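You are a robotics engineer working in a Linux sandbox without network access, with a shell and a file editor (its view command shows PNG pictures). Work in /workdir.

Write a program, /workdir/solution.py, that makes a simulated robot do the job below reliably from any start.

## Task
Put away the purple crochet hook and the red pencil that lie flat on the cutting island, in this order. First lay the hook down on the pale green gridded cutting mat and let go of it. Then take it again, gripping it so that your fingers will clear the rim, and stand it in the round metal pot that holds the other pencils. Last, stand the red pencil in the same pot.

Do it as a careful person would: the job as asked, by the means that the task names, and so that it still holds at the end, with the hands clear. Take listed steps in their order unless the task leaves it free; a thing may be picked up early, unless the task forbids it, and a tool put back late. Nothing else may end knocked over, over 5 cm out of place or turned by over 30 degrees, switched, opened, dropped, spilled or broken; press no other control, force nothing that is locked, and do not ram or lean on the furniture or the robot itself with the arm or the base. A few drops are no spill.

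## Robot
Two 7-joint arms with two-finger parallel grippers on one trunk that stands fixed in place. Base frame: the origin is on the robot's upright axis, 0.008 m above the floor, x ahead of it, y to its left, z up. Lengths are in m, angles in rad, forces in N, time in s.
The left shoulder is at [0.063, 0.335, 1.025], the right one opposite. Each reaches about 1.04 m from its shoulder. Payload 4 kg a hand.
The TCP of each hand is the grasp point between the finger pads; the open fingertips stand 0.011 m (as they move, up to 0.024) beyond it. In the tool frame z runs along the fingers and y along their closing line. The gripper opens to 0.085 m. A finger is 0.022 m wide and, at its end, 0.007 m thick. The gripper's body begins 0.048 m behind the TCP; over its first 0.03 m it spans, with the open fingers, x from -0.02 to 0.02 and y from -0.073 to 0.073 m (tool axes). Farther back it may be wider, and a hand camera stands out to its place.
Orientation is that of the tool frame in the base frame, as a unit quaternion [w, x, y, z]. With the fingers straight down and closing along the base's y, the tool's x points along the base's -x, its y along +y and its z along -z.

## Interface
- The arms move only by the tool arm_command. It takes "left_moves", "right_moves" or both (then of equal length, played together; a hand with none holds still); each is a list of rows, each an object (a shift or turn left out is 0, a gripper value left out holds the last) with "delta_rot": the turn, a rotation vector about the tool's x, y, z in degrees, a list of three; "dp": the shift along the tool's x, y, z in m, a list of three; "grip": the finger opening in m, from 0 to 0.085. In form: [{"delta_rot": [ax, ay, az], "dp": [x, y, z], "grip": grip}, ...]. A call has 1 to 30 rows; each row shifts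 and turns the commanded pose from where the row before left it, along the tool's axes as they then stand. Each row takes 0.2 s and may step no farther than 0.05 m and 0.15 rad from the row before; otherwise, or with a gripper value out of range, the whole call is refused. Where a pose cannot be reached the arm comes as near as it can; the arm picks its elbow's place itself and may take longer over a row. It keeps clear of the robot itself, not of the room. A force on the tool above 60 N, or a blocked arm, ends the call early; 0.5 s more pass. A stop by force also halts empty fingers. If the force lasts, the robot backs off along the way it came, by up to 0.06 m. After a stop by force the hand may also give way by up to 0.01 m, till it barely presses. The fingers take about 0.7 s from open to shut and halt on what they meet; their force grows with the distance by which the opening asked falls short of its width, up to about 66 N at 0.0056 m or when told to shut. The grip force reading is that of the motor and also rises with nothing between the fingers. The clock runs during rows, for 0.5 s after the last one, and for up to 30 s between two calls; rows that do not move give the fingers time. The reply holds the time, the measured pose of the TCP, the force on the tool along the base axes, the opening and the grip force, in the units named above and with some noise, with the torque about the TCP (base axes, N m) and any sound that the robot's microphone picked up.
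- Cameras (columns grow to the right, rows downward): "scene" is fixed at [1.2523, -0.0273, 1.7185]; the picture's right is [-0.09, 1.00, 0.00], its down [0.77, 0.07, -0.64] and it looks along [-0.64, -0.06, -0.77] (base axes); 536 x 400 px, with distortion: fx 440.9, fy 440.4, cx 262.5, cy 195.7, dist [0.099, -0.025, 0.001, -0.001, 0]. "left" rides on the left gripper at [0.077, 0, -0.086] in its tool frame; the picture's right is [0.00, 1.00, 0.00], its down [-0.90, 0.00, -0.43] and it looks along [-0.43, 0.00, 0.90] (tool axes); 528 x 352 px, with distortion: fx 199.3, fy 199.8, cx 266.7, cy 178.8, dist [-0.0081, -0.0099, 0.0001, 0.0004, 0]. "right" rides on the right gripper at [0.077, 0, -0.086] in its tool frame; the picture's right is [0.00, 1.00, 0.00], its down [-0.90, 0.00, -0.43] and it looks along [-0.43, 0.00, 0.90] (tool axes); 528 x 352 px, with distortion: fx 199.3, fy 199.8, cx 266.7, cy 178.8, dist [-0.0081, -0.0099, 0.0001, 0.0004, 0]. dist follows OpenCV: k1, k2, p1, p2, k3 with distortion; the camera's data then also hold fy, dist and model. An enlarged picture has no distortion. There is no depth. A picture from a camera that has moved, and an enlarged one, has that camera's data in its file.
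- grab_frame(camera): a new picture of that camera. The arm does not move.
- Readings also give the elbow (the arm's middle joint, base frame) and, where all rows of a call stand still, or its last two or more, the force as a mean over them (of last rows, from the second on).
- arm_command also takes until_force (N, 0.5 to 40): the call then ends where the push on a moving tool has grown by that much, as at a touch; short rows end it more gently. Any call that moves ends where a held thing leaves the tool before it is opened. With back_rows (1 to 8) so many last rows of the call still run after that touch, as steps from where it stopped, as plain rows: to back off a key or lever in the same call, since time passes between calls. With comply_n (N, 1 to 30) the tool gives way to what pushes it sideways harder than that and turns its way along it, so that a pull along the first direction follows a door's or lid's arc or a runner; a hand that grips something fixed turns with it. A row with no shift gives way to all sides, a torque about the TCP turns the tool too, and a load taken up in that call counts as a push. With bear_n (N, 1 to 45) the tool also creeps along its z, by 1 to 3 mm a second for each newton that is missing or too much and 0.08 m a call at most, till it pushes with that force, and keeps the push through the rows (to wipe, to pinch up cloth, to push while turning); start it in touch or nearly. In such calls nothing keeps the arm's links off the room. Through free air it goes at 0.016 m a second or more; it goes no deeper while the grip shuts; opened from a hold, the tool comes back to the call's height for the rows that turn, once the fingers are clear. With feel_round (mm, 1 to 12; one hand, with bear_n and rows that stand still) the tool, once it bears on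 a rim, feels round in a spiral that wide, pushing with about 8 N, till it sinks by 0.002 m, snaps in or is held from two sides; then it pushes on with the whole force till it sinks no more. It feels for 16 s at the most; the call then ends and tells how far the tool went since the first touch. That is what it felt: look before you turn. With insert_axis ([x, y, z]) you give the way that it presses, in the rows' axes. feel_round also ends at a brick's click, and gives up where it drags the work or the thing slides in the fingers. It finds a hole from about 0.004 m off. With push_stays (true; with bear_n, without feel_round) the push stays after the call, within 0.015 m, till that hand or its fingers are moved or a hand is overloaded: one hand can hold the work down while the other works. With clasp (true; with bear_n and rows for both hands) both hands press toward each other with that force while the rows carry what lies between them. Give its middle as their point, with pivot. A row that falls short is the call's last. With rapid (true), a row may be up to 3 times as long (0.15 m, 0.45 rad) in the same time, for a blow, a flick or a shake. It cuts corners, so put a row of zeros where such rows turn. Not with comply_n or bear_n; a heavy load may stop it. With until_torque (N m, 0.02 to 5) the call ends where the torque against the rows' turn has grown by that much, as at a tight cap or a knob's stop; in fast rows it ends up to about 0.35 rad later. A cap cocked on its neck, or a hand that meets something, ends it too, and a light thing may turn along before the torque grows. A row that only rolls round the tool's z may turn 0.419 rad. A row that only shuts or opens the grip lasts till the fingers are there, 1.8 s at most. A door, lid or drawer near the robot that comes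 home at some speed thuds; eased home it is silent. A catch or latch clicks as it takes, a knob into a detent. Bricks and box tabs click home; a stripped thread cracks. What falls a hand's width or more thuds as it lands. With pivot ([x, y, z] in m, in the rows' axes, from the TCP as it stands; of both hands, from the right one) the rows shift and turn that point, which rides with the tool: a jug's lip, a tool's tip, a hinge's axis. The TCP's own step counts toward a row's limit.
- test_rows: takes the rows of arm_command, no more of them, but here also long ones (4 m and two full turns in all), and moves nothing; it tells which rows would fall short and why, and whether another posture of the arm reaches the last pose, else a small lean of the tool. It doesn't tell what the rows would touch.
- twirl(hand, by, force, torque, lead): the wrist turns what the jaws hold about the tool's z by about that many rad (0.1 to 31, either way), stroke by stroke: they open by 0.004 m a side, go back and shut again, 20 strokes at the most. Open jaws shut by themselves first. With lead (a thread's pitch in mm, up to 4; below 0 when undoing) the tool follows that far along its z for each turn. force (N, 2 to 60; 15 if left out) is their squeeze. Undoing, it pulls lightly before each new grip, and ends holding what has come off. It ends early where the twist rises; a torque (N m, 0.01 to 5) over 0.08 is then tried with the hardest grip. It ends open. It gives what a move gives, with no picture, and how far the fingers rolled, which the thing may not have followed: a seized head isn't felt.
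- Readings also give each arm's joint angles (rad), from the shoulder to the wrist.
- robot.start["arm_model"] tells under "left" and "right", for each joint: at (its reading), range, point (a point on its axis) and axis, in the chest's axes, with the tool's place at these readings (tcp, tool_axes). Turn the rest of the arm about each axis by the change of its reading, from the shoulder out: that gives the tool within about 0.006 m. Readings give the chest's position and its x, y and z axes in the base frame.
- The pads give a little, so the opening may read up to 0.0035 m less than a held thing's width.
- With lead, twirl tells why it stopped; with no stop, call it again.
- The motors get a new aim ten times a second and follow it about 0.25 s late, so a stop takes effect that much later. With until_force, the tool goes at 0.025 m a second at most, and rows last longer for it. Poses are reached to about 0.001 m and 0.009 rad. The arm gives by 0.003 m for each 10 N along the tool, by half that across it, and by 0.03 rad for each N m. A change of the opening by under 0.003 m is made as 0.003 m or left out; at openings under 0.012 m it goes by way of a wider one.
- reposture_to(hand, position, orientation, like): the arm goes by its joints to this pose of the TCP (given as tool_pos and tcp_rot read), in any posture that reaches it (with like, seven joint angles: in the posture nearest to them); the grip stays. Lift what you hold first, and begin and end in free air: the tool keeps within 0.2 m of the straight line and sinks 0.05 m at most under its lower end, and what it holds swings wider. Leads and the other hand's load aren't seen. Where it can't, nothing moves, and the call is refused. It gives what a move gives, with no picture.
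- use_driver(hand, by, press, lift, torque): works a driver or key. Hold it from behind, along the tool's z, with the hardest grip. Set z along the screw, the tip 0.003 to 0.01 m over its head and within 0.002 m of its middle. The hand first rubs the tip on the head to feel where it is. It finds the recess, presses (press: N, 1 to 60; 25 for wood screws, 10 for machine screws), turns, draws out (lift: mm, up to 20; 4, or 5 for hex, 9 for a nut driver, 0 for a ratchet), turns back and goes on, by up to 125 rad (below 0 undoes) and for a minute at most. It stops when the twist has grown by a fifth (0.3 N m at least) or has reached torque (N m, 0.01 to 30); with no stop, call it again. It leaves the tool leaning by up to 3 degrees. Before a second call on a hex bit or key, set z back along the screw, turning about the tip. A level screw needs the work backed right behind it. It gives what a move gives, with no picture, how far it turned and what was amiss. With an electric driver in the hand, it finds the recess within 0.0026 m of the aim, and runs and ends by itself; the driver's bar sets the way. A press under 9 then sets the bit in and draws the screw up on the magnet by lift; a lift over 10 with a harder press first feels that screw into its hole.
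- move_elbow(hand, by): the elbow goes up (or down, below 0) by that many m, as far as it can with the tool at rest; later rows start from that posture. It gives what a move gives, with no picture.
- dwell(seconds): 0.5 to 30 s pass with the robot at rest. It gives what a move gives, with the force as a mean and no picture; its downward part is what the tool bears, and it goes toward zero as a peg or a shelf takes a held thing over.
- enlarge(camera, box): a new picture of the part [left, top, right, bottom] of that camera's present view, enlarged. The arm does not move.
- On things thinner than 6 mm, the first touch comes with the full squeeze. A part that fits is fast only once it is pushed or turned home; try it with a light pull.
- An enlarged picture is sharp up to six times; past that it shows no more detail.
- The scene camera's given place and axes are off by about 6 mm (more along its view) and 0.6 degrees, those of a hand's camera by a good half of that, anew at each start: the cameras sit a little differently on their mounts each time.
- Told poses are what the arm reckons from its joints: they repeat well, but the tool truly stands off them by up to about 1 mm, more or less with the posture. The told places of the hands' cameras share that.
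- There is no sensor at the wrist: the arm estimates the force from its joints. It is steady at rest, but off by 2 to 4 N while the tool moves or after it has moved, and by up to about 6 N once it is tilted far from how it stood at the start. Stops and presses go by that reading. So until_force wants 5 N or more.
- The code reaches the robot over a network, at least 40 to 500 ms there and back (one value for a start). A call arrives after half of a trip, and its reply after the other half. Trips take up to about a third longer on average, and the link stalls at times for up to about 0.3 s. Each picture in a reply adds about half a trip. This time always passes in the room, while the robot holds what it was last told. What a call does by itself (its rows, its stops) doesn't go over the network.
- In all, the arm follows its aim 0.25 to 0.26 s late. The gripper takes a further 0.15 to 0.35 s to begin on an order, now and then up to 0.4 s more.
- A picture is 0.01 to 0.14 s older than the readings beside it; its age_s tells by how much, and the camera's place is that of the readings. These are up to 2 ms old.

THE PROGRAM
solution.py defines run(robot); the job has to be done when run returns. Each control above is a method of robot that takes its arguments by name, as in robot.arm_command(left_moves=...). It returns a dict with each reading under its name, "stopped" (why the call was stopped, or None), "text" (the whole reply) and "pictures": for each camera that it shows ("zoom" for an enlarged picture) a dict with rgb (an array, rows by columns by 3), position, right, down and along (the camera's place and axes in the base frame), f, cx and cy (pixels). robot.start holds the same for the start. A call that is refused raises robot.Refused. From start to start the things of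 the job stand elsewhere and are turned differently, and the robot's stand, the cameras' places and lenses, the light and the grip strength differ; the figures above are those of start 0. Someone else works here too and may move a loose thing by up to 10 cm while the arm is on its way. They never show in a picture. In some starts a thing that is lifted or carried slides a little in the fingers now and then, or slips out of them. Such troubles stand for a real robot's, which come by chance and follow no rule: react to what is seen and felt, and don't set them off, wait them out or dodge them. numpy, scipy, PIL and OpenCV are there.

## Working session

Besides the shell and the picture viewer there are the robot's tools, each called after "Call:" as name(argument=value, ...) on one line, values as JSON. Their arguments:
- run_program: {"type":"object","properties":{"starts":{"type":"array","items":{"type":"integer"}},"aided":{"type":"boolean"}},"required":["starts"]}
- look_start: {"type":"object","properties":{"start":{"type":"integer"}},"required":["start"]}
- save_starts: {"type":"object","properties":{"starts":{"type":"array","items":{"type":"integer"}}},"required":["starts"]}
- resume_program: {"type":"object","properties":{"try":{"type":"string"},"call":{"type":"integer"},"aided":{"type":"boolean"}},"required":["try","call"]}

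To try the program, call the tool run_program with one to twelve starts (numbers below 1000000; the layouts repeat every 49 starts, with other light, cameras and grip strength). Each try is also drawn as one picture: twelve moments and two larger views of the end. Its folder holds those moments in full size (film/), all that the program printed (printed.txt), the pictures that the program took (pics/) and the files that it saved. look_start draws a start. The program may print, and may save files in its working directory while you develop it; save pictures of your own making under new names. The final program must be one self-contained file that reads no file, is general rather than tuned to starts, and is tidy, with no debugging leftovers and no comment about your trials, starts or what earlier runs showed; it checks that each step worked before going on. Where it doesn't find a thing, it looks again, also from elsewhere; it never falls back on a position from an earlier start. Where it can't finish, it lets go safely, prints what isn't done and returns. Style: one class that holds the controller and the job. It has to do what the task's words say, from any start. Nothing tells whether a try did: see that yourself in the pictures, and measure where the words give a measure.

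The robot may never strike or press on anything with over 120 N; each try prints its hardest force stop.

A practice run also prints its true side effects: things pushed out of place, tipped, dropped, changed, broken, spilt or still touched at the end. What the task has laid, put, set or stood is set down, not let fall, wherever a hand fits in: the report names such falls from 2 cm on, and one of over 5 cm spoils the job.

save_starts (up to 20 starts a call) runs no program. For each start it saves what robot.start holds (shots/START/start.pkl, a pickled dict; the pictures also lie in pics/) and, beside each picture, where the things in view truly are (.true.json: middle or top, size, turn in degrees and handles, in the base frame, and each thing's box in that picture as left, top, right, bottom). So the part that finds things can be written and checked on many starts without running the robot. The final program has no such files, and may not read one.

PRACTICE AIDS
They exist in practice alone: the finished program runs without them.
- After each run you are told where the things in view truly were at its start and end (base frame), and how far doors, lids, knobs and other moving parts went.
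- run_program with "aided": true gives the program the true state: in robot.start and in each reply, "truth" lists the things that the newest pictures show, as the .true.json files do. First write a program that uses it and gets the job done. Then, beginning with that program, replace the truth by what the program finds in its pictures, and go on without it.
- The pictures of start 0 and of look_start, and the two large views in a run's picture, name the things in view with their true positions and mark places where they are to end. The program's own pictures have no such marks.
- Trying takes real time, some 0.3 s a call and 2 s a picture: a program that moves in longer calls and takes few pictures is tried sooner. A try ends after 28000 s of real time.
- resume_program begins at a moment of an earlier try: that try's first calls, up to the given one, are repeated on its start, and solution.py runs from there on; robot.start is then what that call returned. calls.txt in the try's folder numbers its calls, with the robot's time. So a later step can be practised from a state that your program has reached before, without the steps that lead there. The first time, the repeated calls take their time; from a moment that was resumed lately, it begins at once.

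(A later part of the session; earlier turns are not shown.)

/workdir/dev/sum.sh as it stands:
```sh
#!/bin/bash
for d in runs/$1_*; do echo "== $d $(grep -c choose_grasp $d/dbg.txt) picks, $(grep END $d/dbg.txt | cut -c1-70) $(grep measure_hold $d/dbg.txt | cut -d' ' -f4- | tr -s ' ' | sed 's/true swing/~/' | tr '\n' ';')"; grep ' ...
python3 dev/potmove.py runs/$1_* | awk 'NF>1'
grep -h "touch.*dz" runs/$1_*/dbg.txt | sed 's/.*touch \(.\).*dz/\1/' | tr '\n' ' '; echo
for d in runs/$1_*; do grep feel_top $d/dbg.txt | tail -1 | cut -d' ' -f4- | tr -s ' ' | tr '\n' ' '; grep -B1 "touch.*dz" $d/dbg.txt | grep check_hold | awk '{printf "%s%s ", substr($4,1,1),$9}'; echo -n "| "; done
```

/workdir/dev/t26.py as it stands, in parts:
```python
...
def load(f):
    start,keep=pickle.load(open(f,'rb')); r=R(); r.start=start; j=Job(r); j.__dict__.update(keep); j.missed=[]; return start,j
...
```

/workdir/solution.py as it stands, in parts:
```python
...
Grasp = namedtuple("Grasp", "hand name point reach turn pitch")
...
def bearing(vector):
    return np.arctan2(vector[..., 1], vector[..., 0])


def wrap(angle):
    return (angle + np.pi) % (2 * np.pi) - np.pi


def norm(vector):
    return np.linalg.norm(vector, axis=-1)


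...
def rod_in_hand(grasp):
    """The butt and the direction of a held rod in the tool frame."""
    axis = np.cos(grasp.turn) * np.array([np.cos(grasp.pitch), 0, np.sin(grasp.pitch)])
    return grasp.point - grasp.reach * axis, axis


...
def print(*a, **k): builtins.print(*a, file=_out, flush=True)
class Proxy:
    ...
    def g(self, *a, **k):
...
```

Call:
run_program(starts=[169,218,158,125,161,122,54,63,109,77,69,316], aided=true)

```text
start 169: the program ran to its end; ended at 426 s after 226 calls; force stops 0; side effects: none; picture: runs/042_start169/film.png
truly, at the start (base frame, m): crochet hook middle [0.865, -0.082, 0.93], turned -116.0 degrees; cutting mat top [0.896, 0.218, 0.927], turned 132.0 degrees; pencil middle [0.787, -0.217, 0.928], turned -46.0 degrees; pattern portfolio middle [0.562, 0.074, 0.968], turned -46.0 degrees; pencil middle [0.669, -0.202, 1.008], turned -48.0 degrees; pattern portfolio middle [0.567, 0.067, 0.96], turned -34.0 degrees; pencil middle [0.671, -0.234, 1.012], turned -48.0 degrees; pattern portfolio middle [0.565, 0.066, 0.949], turned -44.0 degrees; pencil middle [0.696, -0.177, 1.02], turned -48.0 degrees; pattern portfolio middle [0.57, 0.078, 0.939], turned -33.0 degrees; pattern portfolio middle [0.575, 0.062, 0.93], turned -41.0 degrees; pencil pot middle [0.705, -0.215, 0.984], turned -48.0 degrees; pencil middle [0.721, -0.248, 1.015], turned -48.0 degrees; pencil middle [0.728, -0.183, 1.016], turned -48.0 degrees; pencil middle [0.737, -0.233, 1.011], turned -49.0 degrees; thread catcher middle [0.697, -0.385, 0.795], turned -48.0 degrees
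truly, at the end (base frame, m): crochet hook middle [0.693, -0.246, 1.001], turned -8.0 degrees; cutting mat top [0.896, 0.218, 0.927], turned 132.0 degrees; pencil pot top [0.705, -0.215, 0.928], turned -48.0 degrees; pencil middle [0.698, -0.183, 1.007], turned 149.0 degrees
truly, parts that move: near island drawer slides from 0 (shut) to 312 (open) mm: 0 at the start, 0 to 0 on the way, 0 at the end

start 218: the program ran to its end; ended at 487 s after 253 calls; force stops 0; side effects: none; picture: runs/042_start218/film.png
truly, at the start (base frame, m): crochet hook middle [0.865, -0.082, 0.93], turned -116.0 degrees; cutting mat top [0.896, 0.218, 0.927], turned 132.0 degrees; pencil middle [0.787, -0.217, 0.928], turned -46.0 degrees; pattern portfolio middle [0.562, 0.074, 0.968], turned -46.0 degrees; pattern portfolio middle [0.567, 0.067, 0.96], turned -34.0 degrees; pattern portfolio middle [0.565, 0.066, 0.949], turned -44.0 degrees; pattern portfolio middle [0.57, 0.078, 0.939], turned -33.0 degrees; pattern portfolio middle [0.575, 0.062, 0.93], turned -41.0 degrees; pencil middle [0.671, -0.234, 1.012], turned -48.0 degrees; pencil middle [0.669, -0.202, 1.008], turned -48.0 degrees; pencil middle [0.696, -0.177, 1.02], turned -48.0 degrees; pencil middle [0.721, -0.248, 1.015], turned -48.0 degrees; pencil pot middle [0.705, -0.215, 0.984], turned -48.0 degrees; pencil middle [0.728, -0.183, 1.016], turned -48.0 degrees; pencil middle [0.737, -0.233, 1.011], turned -49.0 degrees
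truly, at the end (base frame, m): crochet hook middle [0.704, -0.25, 1.0], turned -69.0 degrees; cutting mat top [0.897, 0.219, 0.927], turned 132.0 degrees; pencil pot top [0.706, -0.218, 0.928], turned -50.0 degrees; pencil middle [0.738, -0.204, 1.007], turned -180.0 degrees
truly, parts that move: near island drawer slides from 0 (shut) to 312 (open) mm: 0 at the start, 0 to 0 on the way, 0 at the end

start 158: the program ran to its end; ended at 260 s after 141 calls; force stops 0; side effects: none; picture: runs/042_start158/film.png
truly, at the start (base frame, m): crochet hook middle [0.72, -0.149, 0.932], turned 4.0 degrees; cutting mat top [0.927, 0.029, 0.929], turned -88.0 degrees; pencil middle [0.544, -0.12, 0.93], turned -92.0 degrees; pencil middle [0.47, -0.027, 1.01], turned -93.0 degrees; pencil middle [0.507, -0.028, 1.022], turned -93.0 degrees; pencil middle [0.449, -0.051, 1.014], turned -93.0 degrees; pencil middle [0.525, -0.055, 1.018], turned -93.0 degrees; pencil pot middle [0.486, -0.061, 0.986], turned -93.0 degrees; pencil middle [0.475, -0.096, 1.016], turned -93.0 degrees; pencil middle [0.496, -0.097, 1.013], turned -94.0 degrees; pattern portfolio middle [0.587, 0.236, 0.962], turned -78.0 degrees; pattern portfolio middle [0.587, 0.245, 0.97], turned -90.0 degrees; pattern portfolio middle [0.584, 0.237, 0.951], turned -89.0 degrees; pattern portfolio middle [0.589, 0.227, 0.932], turned -86.0 degrees; pattern portfolio middle [0.596, 0.242, 0.941], turned -78.0 degrees; thread catcher middle [0.361, -0.177, 0.797], turned -93.0 degrees
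truly, at the end (base frame, m): crochet hook middle [0.464, -0.067, 0.997], turned -56.0 degrees; cutting mat top [0.927, 0.029, 0.929], turned -88.0 degrees; pencil pot top [0.483, -0.064, 0.93], turned -93.0 degrees; pencil middle [0.517, -0.077, 1.009], turned -160.0 degrees; pattern portfolio middle [0.587, 0.245, 0.97], turned -90.0 degrees; pencil middle [0.471, -0.099, 1.016], turned -93.0 degrees; pattern portfolio middle [0.587, 0.236, 0.962], turned -78.0 degrees; pencil middle [0.493, -0.099, 1.013], turned -94.0 degrees; pattern portfolio middle [0.584, 0.237, 0.951], turned -89.0 degrees; thread catcher middle [0.361, -0.177, 0.797], turned -93.0 degrees
truly, parts that move: near island drawer slides from 0 (shut) to 312 (open) mm: 0 at the start, 0 to 0 on the way, 0 at the end

start 125: the program ran to its end; ended at 367 s after 200 calls; force stops 0; side effects: none; picture: runs/042_start125/film.png
truly, at the start (base frame, m): crochet hook middle [0.542, -0.029, 0.93], turned 84.0 degrees; cutting mat top [0.866, 0.154, 0.927], turned -86.0 degrees; pencil middle [0.495, 0.003, 0.928], turned -85.0 degrees; pencil middle [0.424, 0.018, 1.014], turned -86.0 degrees; pencil middle [0.446, 0.021, 1.011], turned -87.0 degrees; pencil middle [0.469, 0.066, 1.016], turned -86.0 degrees; pencil middle [0.393, 0.061, 1.012], turned -86.0 degrees; pin box middle [0.562, -0.097, 0.937], turned 94.0 degrees; pencil pot middle [0.432, 0.055, 0.984], turned -86.0 degrees; pencil middle [0.448, 0.09, 1.02], turned -86.0 degrees; pencil middle [0.412, 0.086, 1.008], turned -86.0 degrees; thread catcher middle [0.32, -0.075, 0.795], turned -86.0 degrees; pattern portfolio middle [0.497, 0.37, 0.968], turned -84.0 degrees; pattern portfolio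 middle [0.497, 0.361, 0.96], turned -72.0 degrees; thread tangle middle [0.742, -0.09, 0.932], turned -24.0 degrees; pattern portfolio middle [0.495, 0.362, 0.949], turned -82.0 degrees
truly, at the end (base frame, m): crochet hook middle [0.41, 0.03, 1.001], turned -89.0 degrees; cutting mat top [0.866, 0.154, 0.927], turned -86.0 degrees; pencil pot top [0.43, 0.053, 0.928], turned -87.0 degrees; pencil middle [0.463, 0.041, 1.007], turned 121.0 degrees; pattern portfolio middle [0.497, 0.37, 0.968], turned -84.0 degrees; pattern portfolio middle [0.497, 0.361, 0.96], turned -72.0 degrees; pattern portfolio middle [0.495, 0.362, 0.949], turned -82.0 degrees; pattern portfolio middle [0.506, 0.369, 0.939], turned -71.0 degrees; pattern portfolio middle [0.5, 0.352, 0.93], turned -79.0 degrees; pencil middle [0.446, 0.089, 1.02], turned -87.0 degrees; pencil middle [0.411, 0.085, 1.008], turned -87.0 degrees; pencil middle [0.392, 0.06, 1.012], turned -87.0 degrees
truly, parts that move: near island drawer slides from 0 (shut) to 312 (open) mm: 0 at the start, 0 to 0 on the way, 0 at the end

start 161: the program ran to its end; ended at 380 s after 188 calls; force stops 0; side effects: none; picture: runs/042_start161/film.png
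truly, at the start (base frame, m): crochet hook middle [0.713, 0.079, 0.942], turned -86.0 degrees; cutting mat top [0.779, -0.207, 0.939], turned -176.0 degrees; pencil middle [0.629, 0.164, 0.941], turned -176.0 degrees; thread tangle middle [0.536, -0.083, 0.944], turned -114.0 degrees; pin box middle [0.529, 0.097, 0.949], turned -176.0 degrees; pencil middle [0.669, 0.227, 1.032], turned 9.0 degrees; marking chalk middle [0.637, -0.159, 0.944], turned -156.0 degrees; pencil middle [0.676, 0.191, 1.02], turned 9.0 degrees; thread catcher middle [0.551, 0.338, 0.808], turned -176.0 degrees; thread tangle middle [0.558, -0.342, 0.944], turned -112.0 degrees; thimble middle [0.629, -0.277, 0.95], turned -176.0 degrees; pencil middle [0.691, 0.25, 1.028], turned 9.0 degrees; pencil middle [0.704, 0.175, 1.024], turned 9.0 degrees; pencil pot middle [0.706, 0.214, 0.997], turned 9.0 degrees; pencil middle [0.739, 0.231, 1.023], turned 8.0 degrees; pencil middle [0.743, 0.21, 1.027], turned 9.0 degrees
truly, at the end (base frame, m): crochet hook middle [0.73, 0.193, 1.013], turned -129.0 degrees; cutting mat top [0.779, -0.207, 0.939], turned -176.0 degrees; pencil pot top [0.708, 0.217, 0.941], turned 10.0 degrees; pencil middle [0.73, 0.245, 1.019], turned 51.0 degrees; thread tangle middle [0.558, -0.342, 0.944], turned -112.0 degrees; thread catcher middle [0.551, 0.338, 0.808], turned -176.0 degrees
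truly, parts that move: near island drawer slides from 0 (shut) to 312 (open) mm: 0 at the start, 0 to 0 on the way, 0 at the end

start 122: the program ran to its end; ended at 385 s after 183 calls; force stops 0; side effects: none; picture: runs/042_start122/film.png
truly, at the start (base frame, m): crochet hook middle [0.701, -0.095, 0.932], turned 79.0 degrees; cutting mat top [0.768, -0.285, 0.93], turned 178.0 degrees; pencil pot top [0.713, 0.158, 0.931], turned 178.0 degrees; pencil middle [0.655, 0.099, 0.931], turned 179.0 degrees; pin box middle [0.549, 0.043, 0.939], turned 178.0 degrees; pencil middle [0.678, 0.169, 1.017], turned 178.0 degrees; pencil middle [0.678, 0.147, 1.014], turned 177.0 degrees; thread tangle middle [0.538, -0.137, 0.934], turned -120.0 degrees; thread catcher middle [0.596, 0.281, 0.798], turned 178.0 degrees; pencil middle [0.72, 0.119, 1.019], turned 178.0 degrees; pencil middle [0.723, 0.195, 1.015], turned 178.0 degrees; pencil pot middle [0.713, 0.158, 0.987], turned 178.0 degrees; thread tangle middle [0.534, -0.397, 0.934], turned -118.0 degrees; marking chalk middle [0.631, -0.222, 0.934], turned -162.0 degrees; thimble middle [0.611, -0.339, 0.941], turned 178.0 degrees; pencil middle [0.747, 0.138, 1.022], turned 178.0 degrees
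truly, at the end (base frame, m): crochet hook middle [0.7, 0.127, 1.003], turned -68.0 degrees; cutting mat top [0.768, -0.285, 0.93], turned 178.0 degrees; pencil pot top [0.712, 0.156, 0.931], turned 178.0 degrees; pencil middle [0.702, 0.189, 1.01], turned 69.0 degrees; thread tangle middle [0.534, -0.397, 0.934], turned -118.0 degrees; thimble middle [0.611, -0.34, 0.941], turned 178.0 degrees
truly, parts that move: near island drawer slides from 0 (shut) to 312 (open) mm: 0 at the start, 0 to 0 on the way, 0 at the end

start 54: the program ran to its end; ended at 277 s after 140 calls; force stops 0; side effects: none; picture: runs/042_start54/film.png
truly, at the start (base frame, m): crochet hook middle [0.607, 0.002, 0.944], turned 70.0 degrees; cutting mat top [0.906, 0.0, 0.941], turned -95.0 degrees; pencil middle [0.516, -0.092, 0.942], turned -94.0 degrees; pencil middle [0.483, 0.002, 1.034], turned -95.0 degrees; pencil middle [0.447, 0.004, 1.022], turned -95.0 degrees; pencil middle [0.424, -0.018, 1.026], turned -95.0 degrees; pencil middle [0.5, -0.025, 1.03], turned -95.0 degrees; pencil pot middle [0.461, -0.03, 0.999], turned -95.0 degrees; pencil middle [0.448, -0.065, 1.029], turned -95.0 degrees; pencil middle [0.47, -0.066, 1.025], turned -96.0 degrees; pattern portfolio middle [0.574, 0.262, 0.975], turned -81.0 degrees; pattern portfolio middle [0.575, 0.271, 0.983], turned -93.0 degrees; pattern portfolio middle [0.572, 0.264, 0.964], turned -91.0 degrees; pattern portfolio middle [0.576, 0.253, 0.945], turned -88.0 degrees; pattern portfolio middle [0.583, 0.268, 0.954], turned -80.0 degrees; thread catcher middle [0.331, -0.141, 0.81], turned -95.0 degrees
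truly, at the end (base frame, m): crochet hook middle [0.425, -0.038, 1.015], turned -31.0 degrees; cutting mat top [0.906, 0.0, 0.941], turned -95.0 degrees; pencil pot top [0.459, -0.031, 0.943], turned -96.0 degrees; pencil middle [0.489, -0.047, 1.021], turned -159.0 degrees; pattern portfolio middle [0.575, 0.271, 0.983], turned -93.0 degrees; pattern portfolio middle [0.574, 0.262, 0.975], turned -81.0 degrees; pattern portfolio middle [0.572, 0.264, 0.964], turned -91.0 degrees; pattern portfolio middle [0.583, 0.268, 0.954], turned -80.0 degrees; pattern portfolio middle [0.576, 0.253, 0.945], turned -88.0 degrees; pencil middle [0.446, -0.065, 1.029], turned -96.0 degrees
truly, parts that move: near island drawer slides from 0 (shut) to 312 (open) mm: 0 at the start, 0 to 0 on the way, 0 at the end

start 63: the program ran to its end; ended at 357 s after 155 calls; force stops 0; side effects: none; picture: runs/042_start63/film.png
truly, at the start (base frame, m): crochet hook middle [0.713, 0.079, 0.942], turned -86.0 degrees; cutting mat top [0.779, -0.207, 0.939], turned -176.0 degrees; pencil middle [0.629, 0.164, 0.941], turned -176.0 degrees; thread tangle middle [0.536, -0.083, 0.944], turned -114.0 degrees; pin box middle [0.529, 0.097, 0.949], turned -176.0 degrees; pencil middle [0.669, 0.227, 1.032], turned 9.0 degrees; thread catcher middle [0.551, 0.338, 0.808], turned -176.0 degrees; marking chalk middle [0.637, -0.159, 0.944], turned -156.0 degrees; pencil middle [0.676, 0.191, 1.02], turned 9.0 degrees; pencil middle [0.691, 0.25, 1.028], turned 9.0 degrees; pencil middle [0.704, 0.175, 1.024], turned 9.0 degrees; thread tangle middle [0.558, -0.342, 0.944], turned -112.0 degrees; thimble middle [0.629, -0.277, 0.95], turned -176.0 degrees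; pencil pot middle [0.706, 0.214, 0.997], turned 9.0 degrees; pencil middle [0.739, 0.231, 1.023], turned 8.0 degrees; pencil middle [0.743, 0.21, 1.027], turned 9.0 degrees
truly, at the end (base frame, m): crochet hook middle [0.728, 0.189, 1.013], turned -125.0 degrees; cutting mat top [0.779, -0.207, 0.939], turned -176.0 degrees; pencil pot top [0.707, 0.215, 0.941], turned 9.0 degrees; pencil middle [0.73, 0.242, 1.019], turned 24.0 degrees; thread tangle middle [0.558, -0.342, 0.944], turned -112.0 degrees; thread catcher middle [0.551, 0.338, 0.808], turned -176.0 degrees
truly, parts that move: near island drawer slides from 0 (shut) to 312 (open) mm: 0 at the start, 0 to 0 on the way, 0 at the end

start 109: the program ran to its end; ended at 320 s after 186 calls; force stops 0; side effects: none; picture: runs/042_start109/film.png
truly, at the start (base frame, m): crochet hook middle [0.72, -0.149, 0.932], turned 4.0 degrees; cutting mat top [0.927, 0.028, 0.929], turned -88.0 degrees; pencil middle [0.544, -0.12, 0.93], turned -91.0 degrees; pencil middle [0.47, -0.027, 1.01], turned -93.0 degrees; pencil middle [0.449, -0.051, 1.014], turned -93.0 degrees; pencil middle [0.507, -0.028, 1.022], turned -93.0 degrees; pencil middle [0.525, -0.055, 1.018], turned -93.0 degrees; pencil middle [0.475, -0.097, 1.016], turned -93.0 degrees; pencil pot middle [0.486, -0.062, 0.986], turned -93.0 degrees; pencil middle [0.496, -0.097, 1.013], turned -94.0 degrees; pattern portfolio middle [0.588, 0.245, 0.97], turned -90.0 degrees; pattern portfolio middle [0.587, 0.236, 0.962], turned -78.0 degrees; pattern portfolio middle [0.584, 0.237, 0.951], turned -89.0 degrees; pattern portfolio middle [0.589, 0.227, 0.932], turned -86.0 degrees; pattern portfolio middle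 [0.596, 0.242, 0.941], turned -78.0 degrees; thread catcher middle [0.361, -0.177, 0.797], turned -93.0 degrees
truly, at the end (base frame, m): crochet hook middle [0.454, -0.077, 1.002], turned 44.0 degrees; cutting mat top [0.927, 0.028, 0.929], turned -88.0 degrees; pencil pot top [0.483, -0.063, 0.93], turned -93.0 degrees; pencil middle [0.517, -0.076, 1.009], turned -132.0 degrees; pattern portfolio middle [0.588, 0.245, 0.97], turned -90.0 degrees; pencil middle [0.472, -0.098, 1.016], turned -93.0 degrees; pattern portfolio middle [0.587, 0.236, 0.962], turned -78.0 degrees; pencil middle [0.494, -0.098, 1.013], turned -94.0 degrees; pattern portfolio middle [0.584, 0.237, 0.951], turned -89.0 degrees; thread catcher middle [0.361, -0.177, 0.797], turned -93.0 degrees
truly, parts that move: near island drawer slides from 0 (shut) to 312 (open) mm: 0 at the start, 0 to 0 on the way, 0 at the end

start 77: the program ran to its end; ended at 352 s after 154 calls; force stops 0; side effects: none; picture: runs/042_start77/film.png
truly, at the start (base frame, m): crochet hook middle [0.699, -0.003, 0.937], turned 126.0 degrees; cutting mat top [0.797, -0.225, 0.934], turned -177.0 degrees; pencil middle [0.648, 0.146, 0.936], turned -175.0 degrees; pin box middle [0.548, 0.08, 0.944], turned -177.0 degrees; thread tangle middle [0.554, -0.1, 0.939], turned -114.0 degrees; pencil middle [0.667, 0.196, 1.018], turned -177.0 degrees; pencil middle [0.664, 0.217, 1.022], turned -177.0 degrees; thread catcher middle [0.572, 0.322, 0.803], turned -177.0 degrees; pencil middle [0.712, 0.172, 1.023], turned -177.0 degrees; marking chalk middle [0.655, -0.176, 0.939], turned -157.0 degrees; pencil middle [0.707, 0.248, 1.019], turned -177.0 degrees; pencil pot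 middle [0.701, 0.21, 0.992], turned -177.0 degrees; thread tangle middle [0.575, -0.359, 0.939], turned -112.0 degrees; pencil middle [0.736, 0.193, 1.027], turned -176.0 degrees; thimble middle [0.646, -0.295, 0.945], turned -177.0 degrees; pencil middle [0.733, 0.229, 1.015], turned -177.0 degrees
truly, at the end (base frame, m): crochet hook middle [0.691, 0.178, 1.008], turned -59.0 degrees; cutting mat top [0.797, -0.225, 0.934], turned -177.0 degrees; pencil pot top [0.7, 0.21, 0.936], turned -177.0 degrees; pencil middle [0.691, 0.229, 1.009], turned 38.0 degrees; thread tangle middle [0.575, -0.359, 0.939], turned -112.0 degrees
truly, parts that move: near island drawer slides from 0 (shut) to 312 (open) mm: 0 at the start, 0 to 0 on the way, 0 at the end

start 69: the program ran to its end; ended at 541 s after 257 calls; force stops 0; side effects: none; picture: runs/042_start69/film.png
truly, at the start (base frame, m): crochet hook middle [0.575, -0.056, 0.944], turned 101.0 degrees; cutting mat top [0.771, -0.252, 0.941], turned -179.0 degrees; pencil middle [0.637, 0.125, 0.942], turned -177.0 degrees; thread tangle middle [0.533, -0.117, 0.946], turned -116.0 degrees; pin box middle [0.534, 0.063, 0.951], turned 1.0 degrees; marking chalk middle [0.63, -0.197, 0.945], turned -159.0 degrees; pencil middle [0.656, 0.195, 1.029], turned -179.0 degrees; pencil middle [0.657, 0.174, 1.025], turned -180.0 degrees; thread tangle middle [0.544, -0.377, 0.946], turned -114.0 degrees; thimble middle [0.617, -0.316, 0.952], turned -179.0 degrees; thread catcher middle [0.567, 0.303, 0.809], turned -179.0 degrees; pencil middle [0.701, 0.148, 1.03], turned -179.0 degrees; pencil middle [0.699, 0.224, 1.026], turned -179.0 degrees; pencil pot middle [0.691,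 0.186, 0.998], turned -179.0 degrees; pencil middle [0.727, 0.168, 1.034], turned -179.0 degrees; pencil middle [0.724, 0.205, 1.022], turned -179.0 degrees
truly, at the end (base frame, m): crochet hook middle [0.672, 0.162, 1.015], turned -28.0 degrees; cutting mat top [0.771, -0.252, 0.941], turned -179.0 degrees; pencil pot top [0.69, 0.189, 0.942], turned -177.0 degrees; pencil middle [0.674, 0.218, 1.021], turned -9.0 degrees; thread tangle middle [0.544, -0.377, 0.946], turned -114.0 degrees; thimble middle [0.617, -0.316, 0.952], turned -179.0 degrees
truly, parts that move: near island drawer slides from 0 (shut) to 312 (open) mm: 0 at the start, 0 to 0 on the way, 0 at the end

start 316: the program ran to its end; ended at 482 s after 239 calls; force stops 0; side effects: none; picture: runs/042_start316/film.png
truly, at the start (base frame, m): crochet hook middle [0.865, -0.082, 0.93], turned -116.0 degrees; cutting mat top [0.896, 0.218, 0.927], turned 132.0 degrees; pencil middle [0.787, -0.216, 0.928], turned -47.0 degrees; pattern portfolio middle [0.562, 0.074, 0.968], turned -46.0 degrees; pattern portfolio middle [0.567, 0.067, 0.96], turned -34.0 degrees; pattern portfolio middle [0.565, 0.066, 0.949], turned -44.0 degrees; pattern portfolio middle [0.57, 0.078, 0.939], turned -33.0 degrees; pattern portfolio middle [0.575, 0.062, 0.93], turned -41.0 degrees; thimble middle [0.747, 0.292, 0.938], turned 132.0 degrees; pencil middle [0.696, -0.176, 1.02], turned -48.0 degrees; pencil middle [0.669, -0.202, 1.008], turned -48.0 degrees; pencil middle [0.671, -0.234, 1.012], turned -48.0 degrees; pencil middle [0.728, -0.183, 1.016], turned -48.0 degrees
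truly, at the end (base frame, m): crochet hook middle [0.693, -0.245, 1.0], turned -17.0 degrees; cutting mat top [0.896, 0.218, 0.927], turned 132.0 degrees; pencil pot top [0.705, -0.215, 0.928], turned -48.0 degrees; pencil middle [0.711, -0.183, 1.007], turned -74.0 degrees
```

```bash
cd /workdir && bash dev/sum.sh 042 130 | grep -v -E "MOVED (red|crochet)|untangle"; echo; python3 dev/skid3.py runs/042*; python3 dev/post.py runs/042*
```

```text
== runs/042_start109 6 picks, END 319.6 186 standing {'hook', 'pencil'} cpu 57.146270647 hook True [-1.38 0.5 ] ~ -1.0;pencil True [0.46 0.5 ] ~ 0.7;
[65 111] !! /stand/travel: stopped in row 5 (left hand): the held thing left the tool
[113 186] MOVED white [0.47, -0.027, 1.01] -93.0 -> [0.467, -0.03, 1.01] -93.0 9 /stand
   FINAL hook [-29. -14.  16.] span 0.144 90    FINAL pencil [ 34. -13.  23.] span 0.158 13 
== runs/042_start122 5 picks, END 384.5 183 standing {'hook', 'pencil'} cpu 54.378548768 hook True [2.29 0.5 ] ~ 2.6;pencil True [14.44 0.49] ~ 14.5;pencil True [14.21 0.5 ] ~ 15.4;
[63 131] !! /pick: stopped in row 4 (left hand): the held thing left the tool
[159 335] !! /stand: the pencil has turned in the fingers 
   FINAL hook [-12. -29.  16.] span 0.145 102    FINAL pencil [-10.  33.  23.] span 0.158 14 
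== runs/042_start125 6 picks, END 367.2 200 standing {'hook', 'pencil'} cpu 61.014706714 hook True [1.6 0.5] ~ 2.1;pencil True [0.92 0.5 ] ~ 1.0;
[121 227] !! /pick: stopped in row 4 (right hand): the held thing left the tool
[147 272] !! /pick: stopped in row 4 (right hand): the held thing left the tool
   FINAL hook [-20. -23.  17.] span 0.145 99    FINAL pencil [ 33. -12.  23.] span 0.158 13 
== runs/042_start158 4 picks, END 260.1 141 standing {'hook', 'pencil'} cpu 45.539915168 hook True [-0.69 0.5 ] ~ -0.5;pencil True [0.69 0.4 ] ~ -0.3;
[71 128] MOVED white [0.47, -0.027, 1.01] -93.0 -> [0.467, -0.03, 1.01] -93.0 9 /stand
[71 128] MOVED pencil pot [0.486, -0.061, 0.986] -93.0 -> [0.483, -0.064, 0.986] -93.0 0 /stand
   FINAL hook [-19.  -3.  11.] span 0.134 118    FINAL pencil [ 34. -13.  23.] span 0.159 12 
== runs/042_start161 5 picks, END 380.2 188 standing {'pencil', 'hook'} cpu 55.623102407 hook True [0.46 0.5 ] ~ 0.4;pencil True [0.23 0.5 ] ~ -1.9;
[70 135] !! /stand/travel: stopped in row 6 (left hand): the held thing left the tool
   FINAL hook [ 22. -24.  16.] span 0.144 76    FINAL pencil [22. 28. 22.] span 0.158 15 
== runs/042_start169 7 picks, END 425.4 226 standing {'hook', 'pencil'} cpu 58.691051724 hook True [2.98 0.5 ] ~ 2.9;hook True [2.98 0.5 ] ~ 3.4;pencil True [0.69 0.5 ] ~ -8.9;
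[67 128] !! /lay/travel: stopped in row 8 (left hand): the held thing left the tool
[118 223] !! /stand: the hook has turned in the fingers 
   FINAL hook [-12. -31.  17.] span 0.145 104    FINAL pencil [-27. -17.  21.] span 0.155 20 
== runs/042_start218 9 picks, END 486.7 253 standing {'pencil', 'hook'} cpu 68.111797507 hook True [-0.69 0.5 ] ~ 0.2;pencil False [24.29 0.16] ~ 0.3;pencil True [0.92 0.5 ] ~ 0.1;
[85 169] !! /pick/travel: the right arm fell short of its goal 
[97 189] !! /stand/travel: stopped in row 8 (right hand): the held thing left the tool
[153 297] MOVED white [0.669, -0.202, 1.008] -48.0 -> [0.669, -0.208, 1.008] -50.0 9 /stand
   FINAL hook [ -2. -32.  16.] span 0.144 90    FINAL pencil [32. 14. 23.] span 0.159 13 
== runs/042_start316 8 picks, END 481.4 239 standing {'pencil', 'hook'} cpu 65.304941679 hook True [0.46 0.5 ] ~ 1.8;pencil True [-1.38 0.5 ] ~ 0.1;
[87 174] !! /stand/travel: stopped in row 4 (right hand): the held thing left the tool
   FINAL hook [-12. -30.  16.] span 0.144 105    FINAL pencil [ 6. 32. 23.] span 0.157 15 
== runs/042_start54 4 picks, END 277.3 140 standing {'hook', 'pencil'} cpu 47.884869438 hook True [-0.69 0.5 ] ~ 0.2;pencil True [0.23 0.48] ~ 0.4;
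   FINAL hook [-34.  -7.  16.] span 0.145 100    FINAL pencil [ 30. -16.  22.] span 0.158 14 
== runs/042_start63 4 picks, END 356.6 155 standing {'pencil', 'hook'} cpu 49.095009089 hook True [-0. 0.5] ~ 0.7;pencil True [0.69 0.5 ] ~ 0.3;
   FINAL hook [ 21. -26.  16.] span 0.144 76    FINAL pencil [23. 27. 22.] span 0.157 15 
== runs/042_start69 6 picks, END 541.1 257 standing {'hook', 'pencil'} cpu 80.380032063 hook True [3.21 0.5 ] ~ 3.9;hook True [3.21 0.5 ] ~ 4.3;pencil True [0.69 0.5 ] ~ -0.1;
[68 149] !! /pick: stopped in row 4 (left hand): the held thing left the tool
[101 214] !! /stand: the hook has turned in the fingers 
[163 358] !! /stand/travel: stopped in row 8 (left hand): the held thing left the tool
   FINAL hook [-18. -27.  17.] span 0.145 104    FINAL pencil [-16.  29.  23.] span 0.158 14 
== runs/042_start77 4 picks, END 351.9 154 standing {'hook', 'pencil'} cpu 47.559487865 hook True [-0. 0.5] ~ 1.4;pencil True [0.23 0.5 ] ~ -0.5;
[135 313] MOVED white [0.733, 0.229, 1.015] -177.0 -> [0.731, 0.233, 1.015] -177.0 9 /stand
   FINAL hook [ -9. -32.  16.] span 0.145 101    FINAL pencil [-9. 19. 17.] span 0.147 27 
runs/042_start109 113 /stand pot [-2. -1.  0.] 0 0 | 113 /stand pen [-2. -2.  0.] | 113 /stand pen [-3. -1.  0.] | 113 /stand pen [-2. -1.  0.] | 113 /stand pen [-4. -1.  0.] | 113 /stand pen [-3. -3.  0.] | 114 /stand pot [-1. -1.  0.] 0 0
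runs/042_start122 102 /stand pot [-1. -2.  0.] 0 0 | 102 /stand pen [-1. -2.  0.]
runs/042_start125 69 /stand pot [-1. -1.  0.] 0 0 | 70 /stand pot [-1. -1.  0.] -1 0 | 70 /stand pen [-2. -2.  0.] | 70 /stand pen [-2. -1.  0.] | 70 /stand pen [-1. -3.  0.]
runs/042_start158 71 /stand pot [-3. -3.  0.] 0 0 | 71 /stand pen [-3. -3.  0.] | 71 /stand pen [-3. -1.  0.] | 71 /stand pen [-3. -2.  0.] | 71 /stand pen [-4. -2.  0.] | 71 /stand pen [-3. -2.  0.]
runs/042_start161 168 /stand pot [2. 3. 0.] 1 0 | 168 /stand pen [-1.  2.  0.] | 168 /stand pen [2. 6. 0.] | 168 /stand pen [2. 0. 1.] | 168 /stand pen [8. 4. 0.]
runs/042_start169 124 /stand pen [ 2.  1. -1.] | 124 /stand pen [-2.  2.  0.] | 124 /stand pen [ 2. -2.  0.] | 125 /stand pen [ 4. -4.  0.] | 125 /stand pen [-26.  -3.  -2.] | 125 /stand pen [-24. -37.  -5.] | 125 /stand pen [12. 23. -2.]
runs/042_start218 153 /stand pot [ 1. -3.  0.] -2 0 | 153 /stand pen [ 5. -2. -1.] | 153 /stand pen [ 2. -1.  1.] | 153 /stand pen [ 0. -3.  0.] | 153 /stand pen [ 3. -6.  0.] | 207 and/lay/travel pen [ 1. -2.  0.]
runs/042_start54 70 /stand pot [-2. -1.  0.] -1 0 | 70 /stand pen [-3.  0.  0.] | 70 /stand pen [-2. -1.  0.]
runs/042_start63 136 /stand pot [1. 1. 0.] 0 0 | 136 /stand pen [1. 2. 0.] | 136 /stand pen [1. 2. 0.]
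runs/042_start69 110 /stand/touch pen [-2. -1.  0.] | 237 /stand pen [2. 1. 0.] | 237 /stand pen [-2.  1.  0.] | 238 /stand pot [0. 2. 0.] 1 0 | 238 /stand pen [-2. -2. -1.] | 238 /stand pen [0. 3. 0.] | 238 /stand pen [-2.  1.  0.]
runs/042_start77 135 /stand pen [ 0. -5. -1.] | 135 /stand pen [ 1. -4.  1.] | 135 /stand pen [-5.  0.  0.] | 137 /stand pen [ 5. -2.  0.] | 137 /stand pen [ 1. -2.  0.]
F 2.9 F -1.4 F 1.5 F -3.6 F 1.0 F -2.9 F 2.6 F 0.1 T -0.9 F 1.2 F 1.3 F -3.2 F 1.2 F -1.6 F 2.1 F -3.6 F 0.7 F -3.4 T -0.9 F 0.3 T 3.8 F -3.1 F 1.7 F -0.9 
[ 0.3 0.5 1.4 0.6 -0. 0. ] p4.1 | [ 0.3 0. -0.1 1.1 -0.2] h2.0 p4.4 | [-0. -0.1 0.6 -0.2 -0. -0.1] h2.6 p7.2 | [ 0.3 0.3 -0.5 -0.9] p4.2 | [-1.1 -0.5 -0.2 -0.8 -0.3] h2.3 p4.2 | [1.5 1.5 2. 1.4 0.9 2. 2.2] h2.2 p-192.9 | [-0.1 0.2 0.9 1.2 0.9 0.2 0.5 0.5] p2.8 | [ 0. -0.2 0.3 0.4 0.3 -0.1 -0. 0.3] h0.9 p4.6 | [-0.7 0.6 -0.5 -0.7] h1.9 p3.9 | [-0.9 0.8 -0.7 0.7] h2.2 p4.3 | [-0.4 1.2 1.6 -0.8 1.8 1.5] h-0.5 p3.3 | [-0.3 -0.3 0. -0.2] h-0.0 | 

foot   6 042_start218   side -15 lean  15 drop  0 potaz  -23 rel   66 span 144 
foot   6 042_start125   side  -5 lean  17 drop  3 potaz  -35 rel   57 span 145 
foot   9 042_start122   side   2 lean  16 drop  2 potaz   67 rel   45 span 145 
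foot  10 042_start169   side  -9 lean  16 drop  4 potaz  -42 rel   19 span 145 
foot  11 042_start109   side  -7 lean  13 drop  2 potaz  -46 rel   20 span 144 
foot  11 042_start316   side  -5 lean  15 drop  3 potaz  -56 rel    6 span 144 
foot  11 042_start77    side  -3 lean  16 drop  0 potaz   78 rel   50 span 145 
foot  12 042_start158   side  -9 lean  13 drop  3 potaz  -45 rel   22 span 134 <<<
foot  14 042_start69    side  -5 lean  13 drop  2 potaz   63 rel    4 span 145 
foot  15 042_start63    side  -7 lean  10 drop  2 potaz  -42 rel -173 span 144 
foot  15 042_start161   side  -5 lean   9 drop -0 potaz  -41 rel -173 span 144 
foot  16 042_start54    side  -5 lean  13 drop  1 potaz  -67 rel  -42 span 145 
042_start109 pl0.3 pl0.8 pl0.5 pl0.6 Sl1.5 pr0.5 pr0.0 Sr0.0
042_start122 pr0.3 pl1.1 REP pl1.1 Sl-0.1 pr0.0 pl0.2 Sl-0.3 Sl-0.0
042_start125 pl0.6 pr-0.0 Sr0.2 pl0.5 pr-0.1 pr-0.1 pr-0.1 Sr0.2
042_start158 pl0.2 pl0.5 Sl0.9 pr0.2 pr-0.1 Sr-0.3
042_start161 pr0.6 pl0.2 pl0.3 Sl0.5 REP pr0.4 pl0.5 Sl-0.1
042_start169 pl0.5 pl0.5 pl0.5 REP pr0.6 Sr0.0 Sr0.1 pr-0.0 pl0.8 pr0.8 Sr0.1
042_start218 REP pl0.6 pl-0.3 pr0.6 pl0.6 pr0.6 Sr-0.1 pr-0.1 pr0.9 Sr0.1 pr0.6 Sr-0.3
042_start316 pl0.5 pl0.5 pr0.5 pl0.5 pr0.6 Sr-0.2 pr-0.1 pl0.7 pr0.6 Sr-0.0
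042_start54 pr0.5 pl0.0 Sl1.0 pr0.2 pr-0.3 Sr0.2
042_start63 pr0.6 pl0.4 Sl0.3 pr0.2 pl0.3 Sl-0.1
042_start69 pr0.4 pl1.2 pl1.2 Sl0.4 Sl0.3 pr0.2 pl0.3 pl1.2 Sl-0.4
042_start77 pr0.4 pl1.2 Sl0.1 pr0.3 pl0.2 Sl-0.2
```

```bash
cd /workdir && cat > dev/pens.py <<'EOF'
import pickle,numpy as np,sys
sys.path.insert(0,'/workdir')
import solution as S
np.set_printoptions(precision=3,suppress=True,linewidth=220)
d,a,b=sys.argv[1],int(sys.argv[2]),int(sys.argv[3])
start,log,keep=pickle.load(open('runs/'+d+'/log.pkl','rb')); g=None
for i,(n,k,r,tag) in enumerate(log[:b]):
    if 'job' in r: g=S.Grasp(*r['job'][0][:6])
    for t in r.get('truth',[]):
        if t['name']=='pencil pot' and 'centre' in t: pot=np.array(t['centre']); yaw=t['yaw']
    if i+1<a or 'clock' not in r: continue
    def pol(c): e=(np.array(c)-pot)*1000; return '(az%4.0f r%3.0f z%3.0f)'%(np.degrees(S.wrap(S.bearing(e)-np.radians(yaw))),np.hypot(*e[:2]),e[2]+60)
    h=g.hand; R=S.Rotation.from_quat(np.roll(r[h+'_tcp_rot'],-1)).as_matrix(); tcp=np.array(r[h+'_tool_pos'])
    print(i+1,tag,r['clock'],'pot',pot,yaw,'pinch',pol(tcp+R@g.point),'butt',pol(tcp+R@S.rod_in_hand(g)[0]),'F',r[h+'_contact_force'],r[h+'_grip_width'],bool(r['stopped']))
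    print('     ',' '.join('%s%s%d'%('H' if t['name']!='pencil' else round(t['size'][2]*1000),pol(t['centre']),t['tilt']) for t in sorted([t for t in r.get('truth',[]) if t['name'] in('pencil','crochet hook') and np.linalg.norm(t['centre']-pot)<.07],key=lambda t:t['size'][2])))
EOF
python3 dev/pens.py 042_start169 120 127;  python3 dev/pens.py 042_start158 69 74; python3 dev/pens.py 042_start77 131 138
```

```text
120 /stand/travel 225.4 pot [ 0.705 -0.215  0.984] -48.0 pinch (az -97 r 73 z343) butt (az -57 r 40 z218) F [1.5, -1.2, 2.9] 0.006 False
      160(az-152 r 38 z 84)8 168(az-103 r 39 z 88)9 168(az  19 r 37 z 87)13 176(az -16 r 37 z 91)14 176(az 102 r 39 z 92)9 184(az 151 r 39 z 96)8
124 /stand 232.9 pot [ 0.705 -0.215  0.985] -48.0 pinch (az -50 r 63 z209) butt (az -58 r 40 z 76) F [1.1, 0.2, 4.0] 0.006 False
      160(az-149 r 39 z 83)9 168(az-107 r 40 z 87)9 168(az  20 r 36 z 86)13 176(az -13 r 37 z 89)15 176(az  98 r 39 z 91)9 184(az 153 r 39 z 95)8
125 /stand 236.2 pot [ 0.705 -0.215  0.984] -48.0 pinch (az -53 r 47 z148) butt (az -70 r 25 z 15) F [2.1, -2.1, 1.5] 0.006 False
      H(az -60 r 32 z 91)105 160(az-121 r 36 z 83)15 168(az -99 r 38 z 88)9 168(az -26 r 22 z 85)20 176(az -13 r 37 z 90)15 176(az  31 r 31 z 88)22 184(az-134 r 33 z 91)22
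126 /stand/touch 238.2 pot [ 0.705 -0.215  0.984] -48.0 pinch (az -53 r 47 z138) butt (az -69 r 25 z  5) F [1.0, -1.3, 1.2] 0.006 False
      H(az -59 r 31 z 80)105 160(az -98 r 32 z 81)20 168(az -79 r 36 z 88)12 168(az -29 r 23 z 84)21 176(az -13 r 37 z 90)15 176(az  31 r 31 z 88)22 184(az-119 r 32 z 90)25
127 /stand 239.5 pot [ 0.705 -0.215  0.984] -48.0 pinch (az -53 r 47 z138) butt (az -69 r 25 z  5) F [1.0, -1.3, 1.3] 0.014 False
      H(az -63 r 33 z 77)104 160(az-103 r 33 z 82)19 168(az -82 r 38 z 88)11 168(az -32 r 22 z 84)22 176(az -13 r 37 z 90)15 176(az  31 r 31 z 88)22 184(az-119 r 32 z 90)25
71 /stand 127.5 pot [ 0.483 -0.064  0.986] -93.0 pinch (az -53 r 62 z213) butt (az -58 r 30 z 82) F [0.0, 0.6, 0.4] 0.006 False
      160(az-152 r 38 z 84)9 168(az-105 r 39 z 88)9 168(az  19 r 36 z 87)13 176(az -14 r 37 z 90)14 176(az 103 r 40 z 92)9 184(az 153 r 39 z 96)8
72 /stand 130.9 pot [ 0.483 -0.064  0.986] -93.0 pinch (az -56 r 43 z147) butt (az -80 r 12 z 16) F [-0.7, 1.1, 1.1] 0.006 False
      H(az -63 r 30 z 89)103 160(az-150 r 38 z 84)9 168(az-105 r 40 z 88)9 168(az  19 r 36 z 87)13 176(az -16 r 37 z 90)14 176(az 102 r 38 z 92)9 184(az 154 r 39 z 96)8
73 /stand/touch 132.9 pot [ 0.483 -0.064  0.986] -93.0 pinch (az -56 r 43 z138) butt (az -80 r 12 z  7) F [0.0, 0.2, 0.9] 0.006 False
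      H(az -61 r 30 z 80)103 160(az-150 r 38 z 84)9 168(az-105 r 40 z 88)9 168(az  19 r 36 z 87)13 176(az -16 r 37 z 90)14 176(az 102 r 38 z 92)9 184(az 154 r 39 z 96)8
74 /stand 134.0 pot [ 0.483 -0.064  0.986] -93.0 pinch (az -56 r 43 z138) butt (az -80 r 12 z  7) F [-0.4, 0.1, 1.0] 0.014 False
      H(az -75 r 24 z 73)115 160(az-150 r 38 z 84)9 168(az-105 r 40 z 88)9 168(az  19 r 36 z 87)13 176(az -16 r 37 z 90)14 176(az 102 r 38 z 92)9 184(az 154 r 39 z 96)8
134 /stand 310.0 pot [0.701 0.21  0.992] -177.0 pinch (az -59 r 63 z206) butt (az -64 r 30 z 69) F [-0.3, -0.1, 1.6] 0.009 False
      H(az  71 r 33 z 76)101 160(az-152 r 37 z 83)8 168(az-102 r 38 z 87)9 168(az  19 r 37 z 86)13 176(az -14 r 38 z 90)14 176(az 102 r 39 z 91)9 184(az 153 r 39 z 95)8
135 /stand 313.3 pot [0.701 0.21  0.992] -177.0 pinch (az -60 r 48 z153) butt (az -72 r 16 z 16) F [-0.8, -3.5, 1.2] 0.009 False
      H(az  71 r 33 z 76)101 160(az -61 r 34 z 95)14 160(az-146 r 38 z 83)9 168(az-105 r 39 z 87)9 168(az  26 r 38 z 87)12 176(az  -6 r 37 z 89)17 176(az  96 r 38 z 91)9 184(az 153 r 39 z 95)8
136 /stand/touch 316.1 pot [0.701 0.21  0.992] -177.0 pinch (az -60 r 47 z140) butt (az -73 r 15 z  3) F [0.6, -3.0, 1.8] 0.009 False
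      H(az  71 r 33 z 76)101 160(az -63 r 34 z 82)14 160(az-146 r 38 z 83)10 168(az-105 r 39 z 87)9 168(az  26 r 38 z 87)12 176(az  -8 r 38 z 89)17 176(az  94 r 38 z 91)9 184(az 153 r 39 z 95)8
137 /stand 317.6 pot [0.7   0.21  0.992] -177.0 pinch (az -61 r 47 z140) butt (az -74 r 15 z  3) F [0.4, -2.2, -1.0] 0.0176 False
      H(az  71 r 33 z 76)101 160(az -68 r 21 z 77)27 160(az-146 r 39 z 83)9 168(az-111 r 38 z 87)9 168(az  30 r 37 z 87)11 176(az  -3 r 36 z 89)17 176(az  96 r 39 z 91)9 184(az 152 r 41 z 96)7
138 /stand 324.2 pot [0.7   0.21  0.992] -177.0 pinch (az -33 r 81 z346) butt (az -64 r 34 z216) F [1.6, -1.3, 1.3] 0.0176 False
      H(az  71 r 33 z 76)101 160(az -68 r 21 z 77)27 160(az-146 r 39 z 83)9 168(az  30 r 37 z 87)11 168(az-111 r 38 z 87)9 176(az  -3 r 36 z 89)17 176(az  96 r 39 z 91)9 184(az 152 r 41 z 96)7
```

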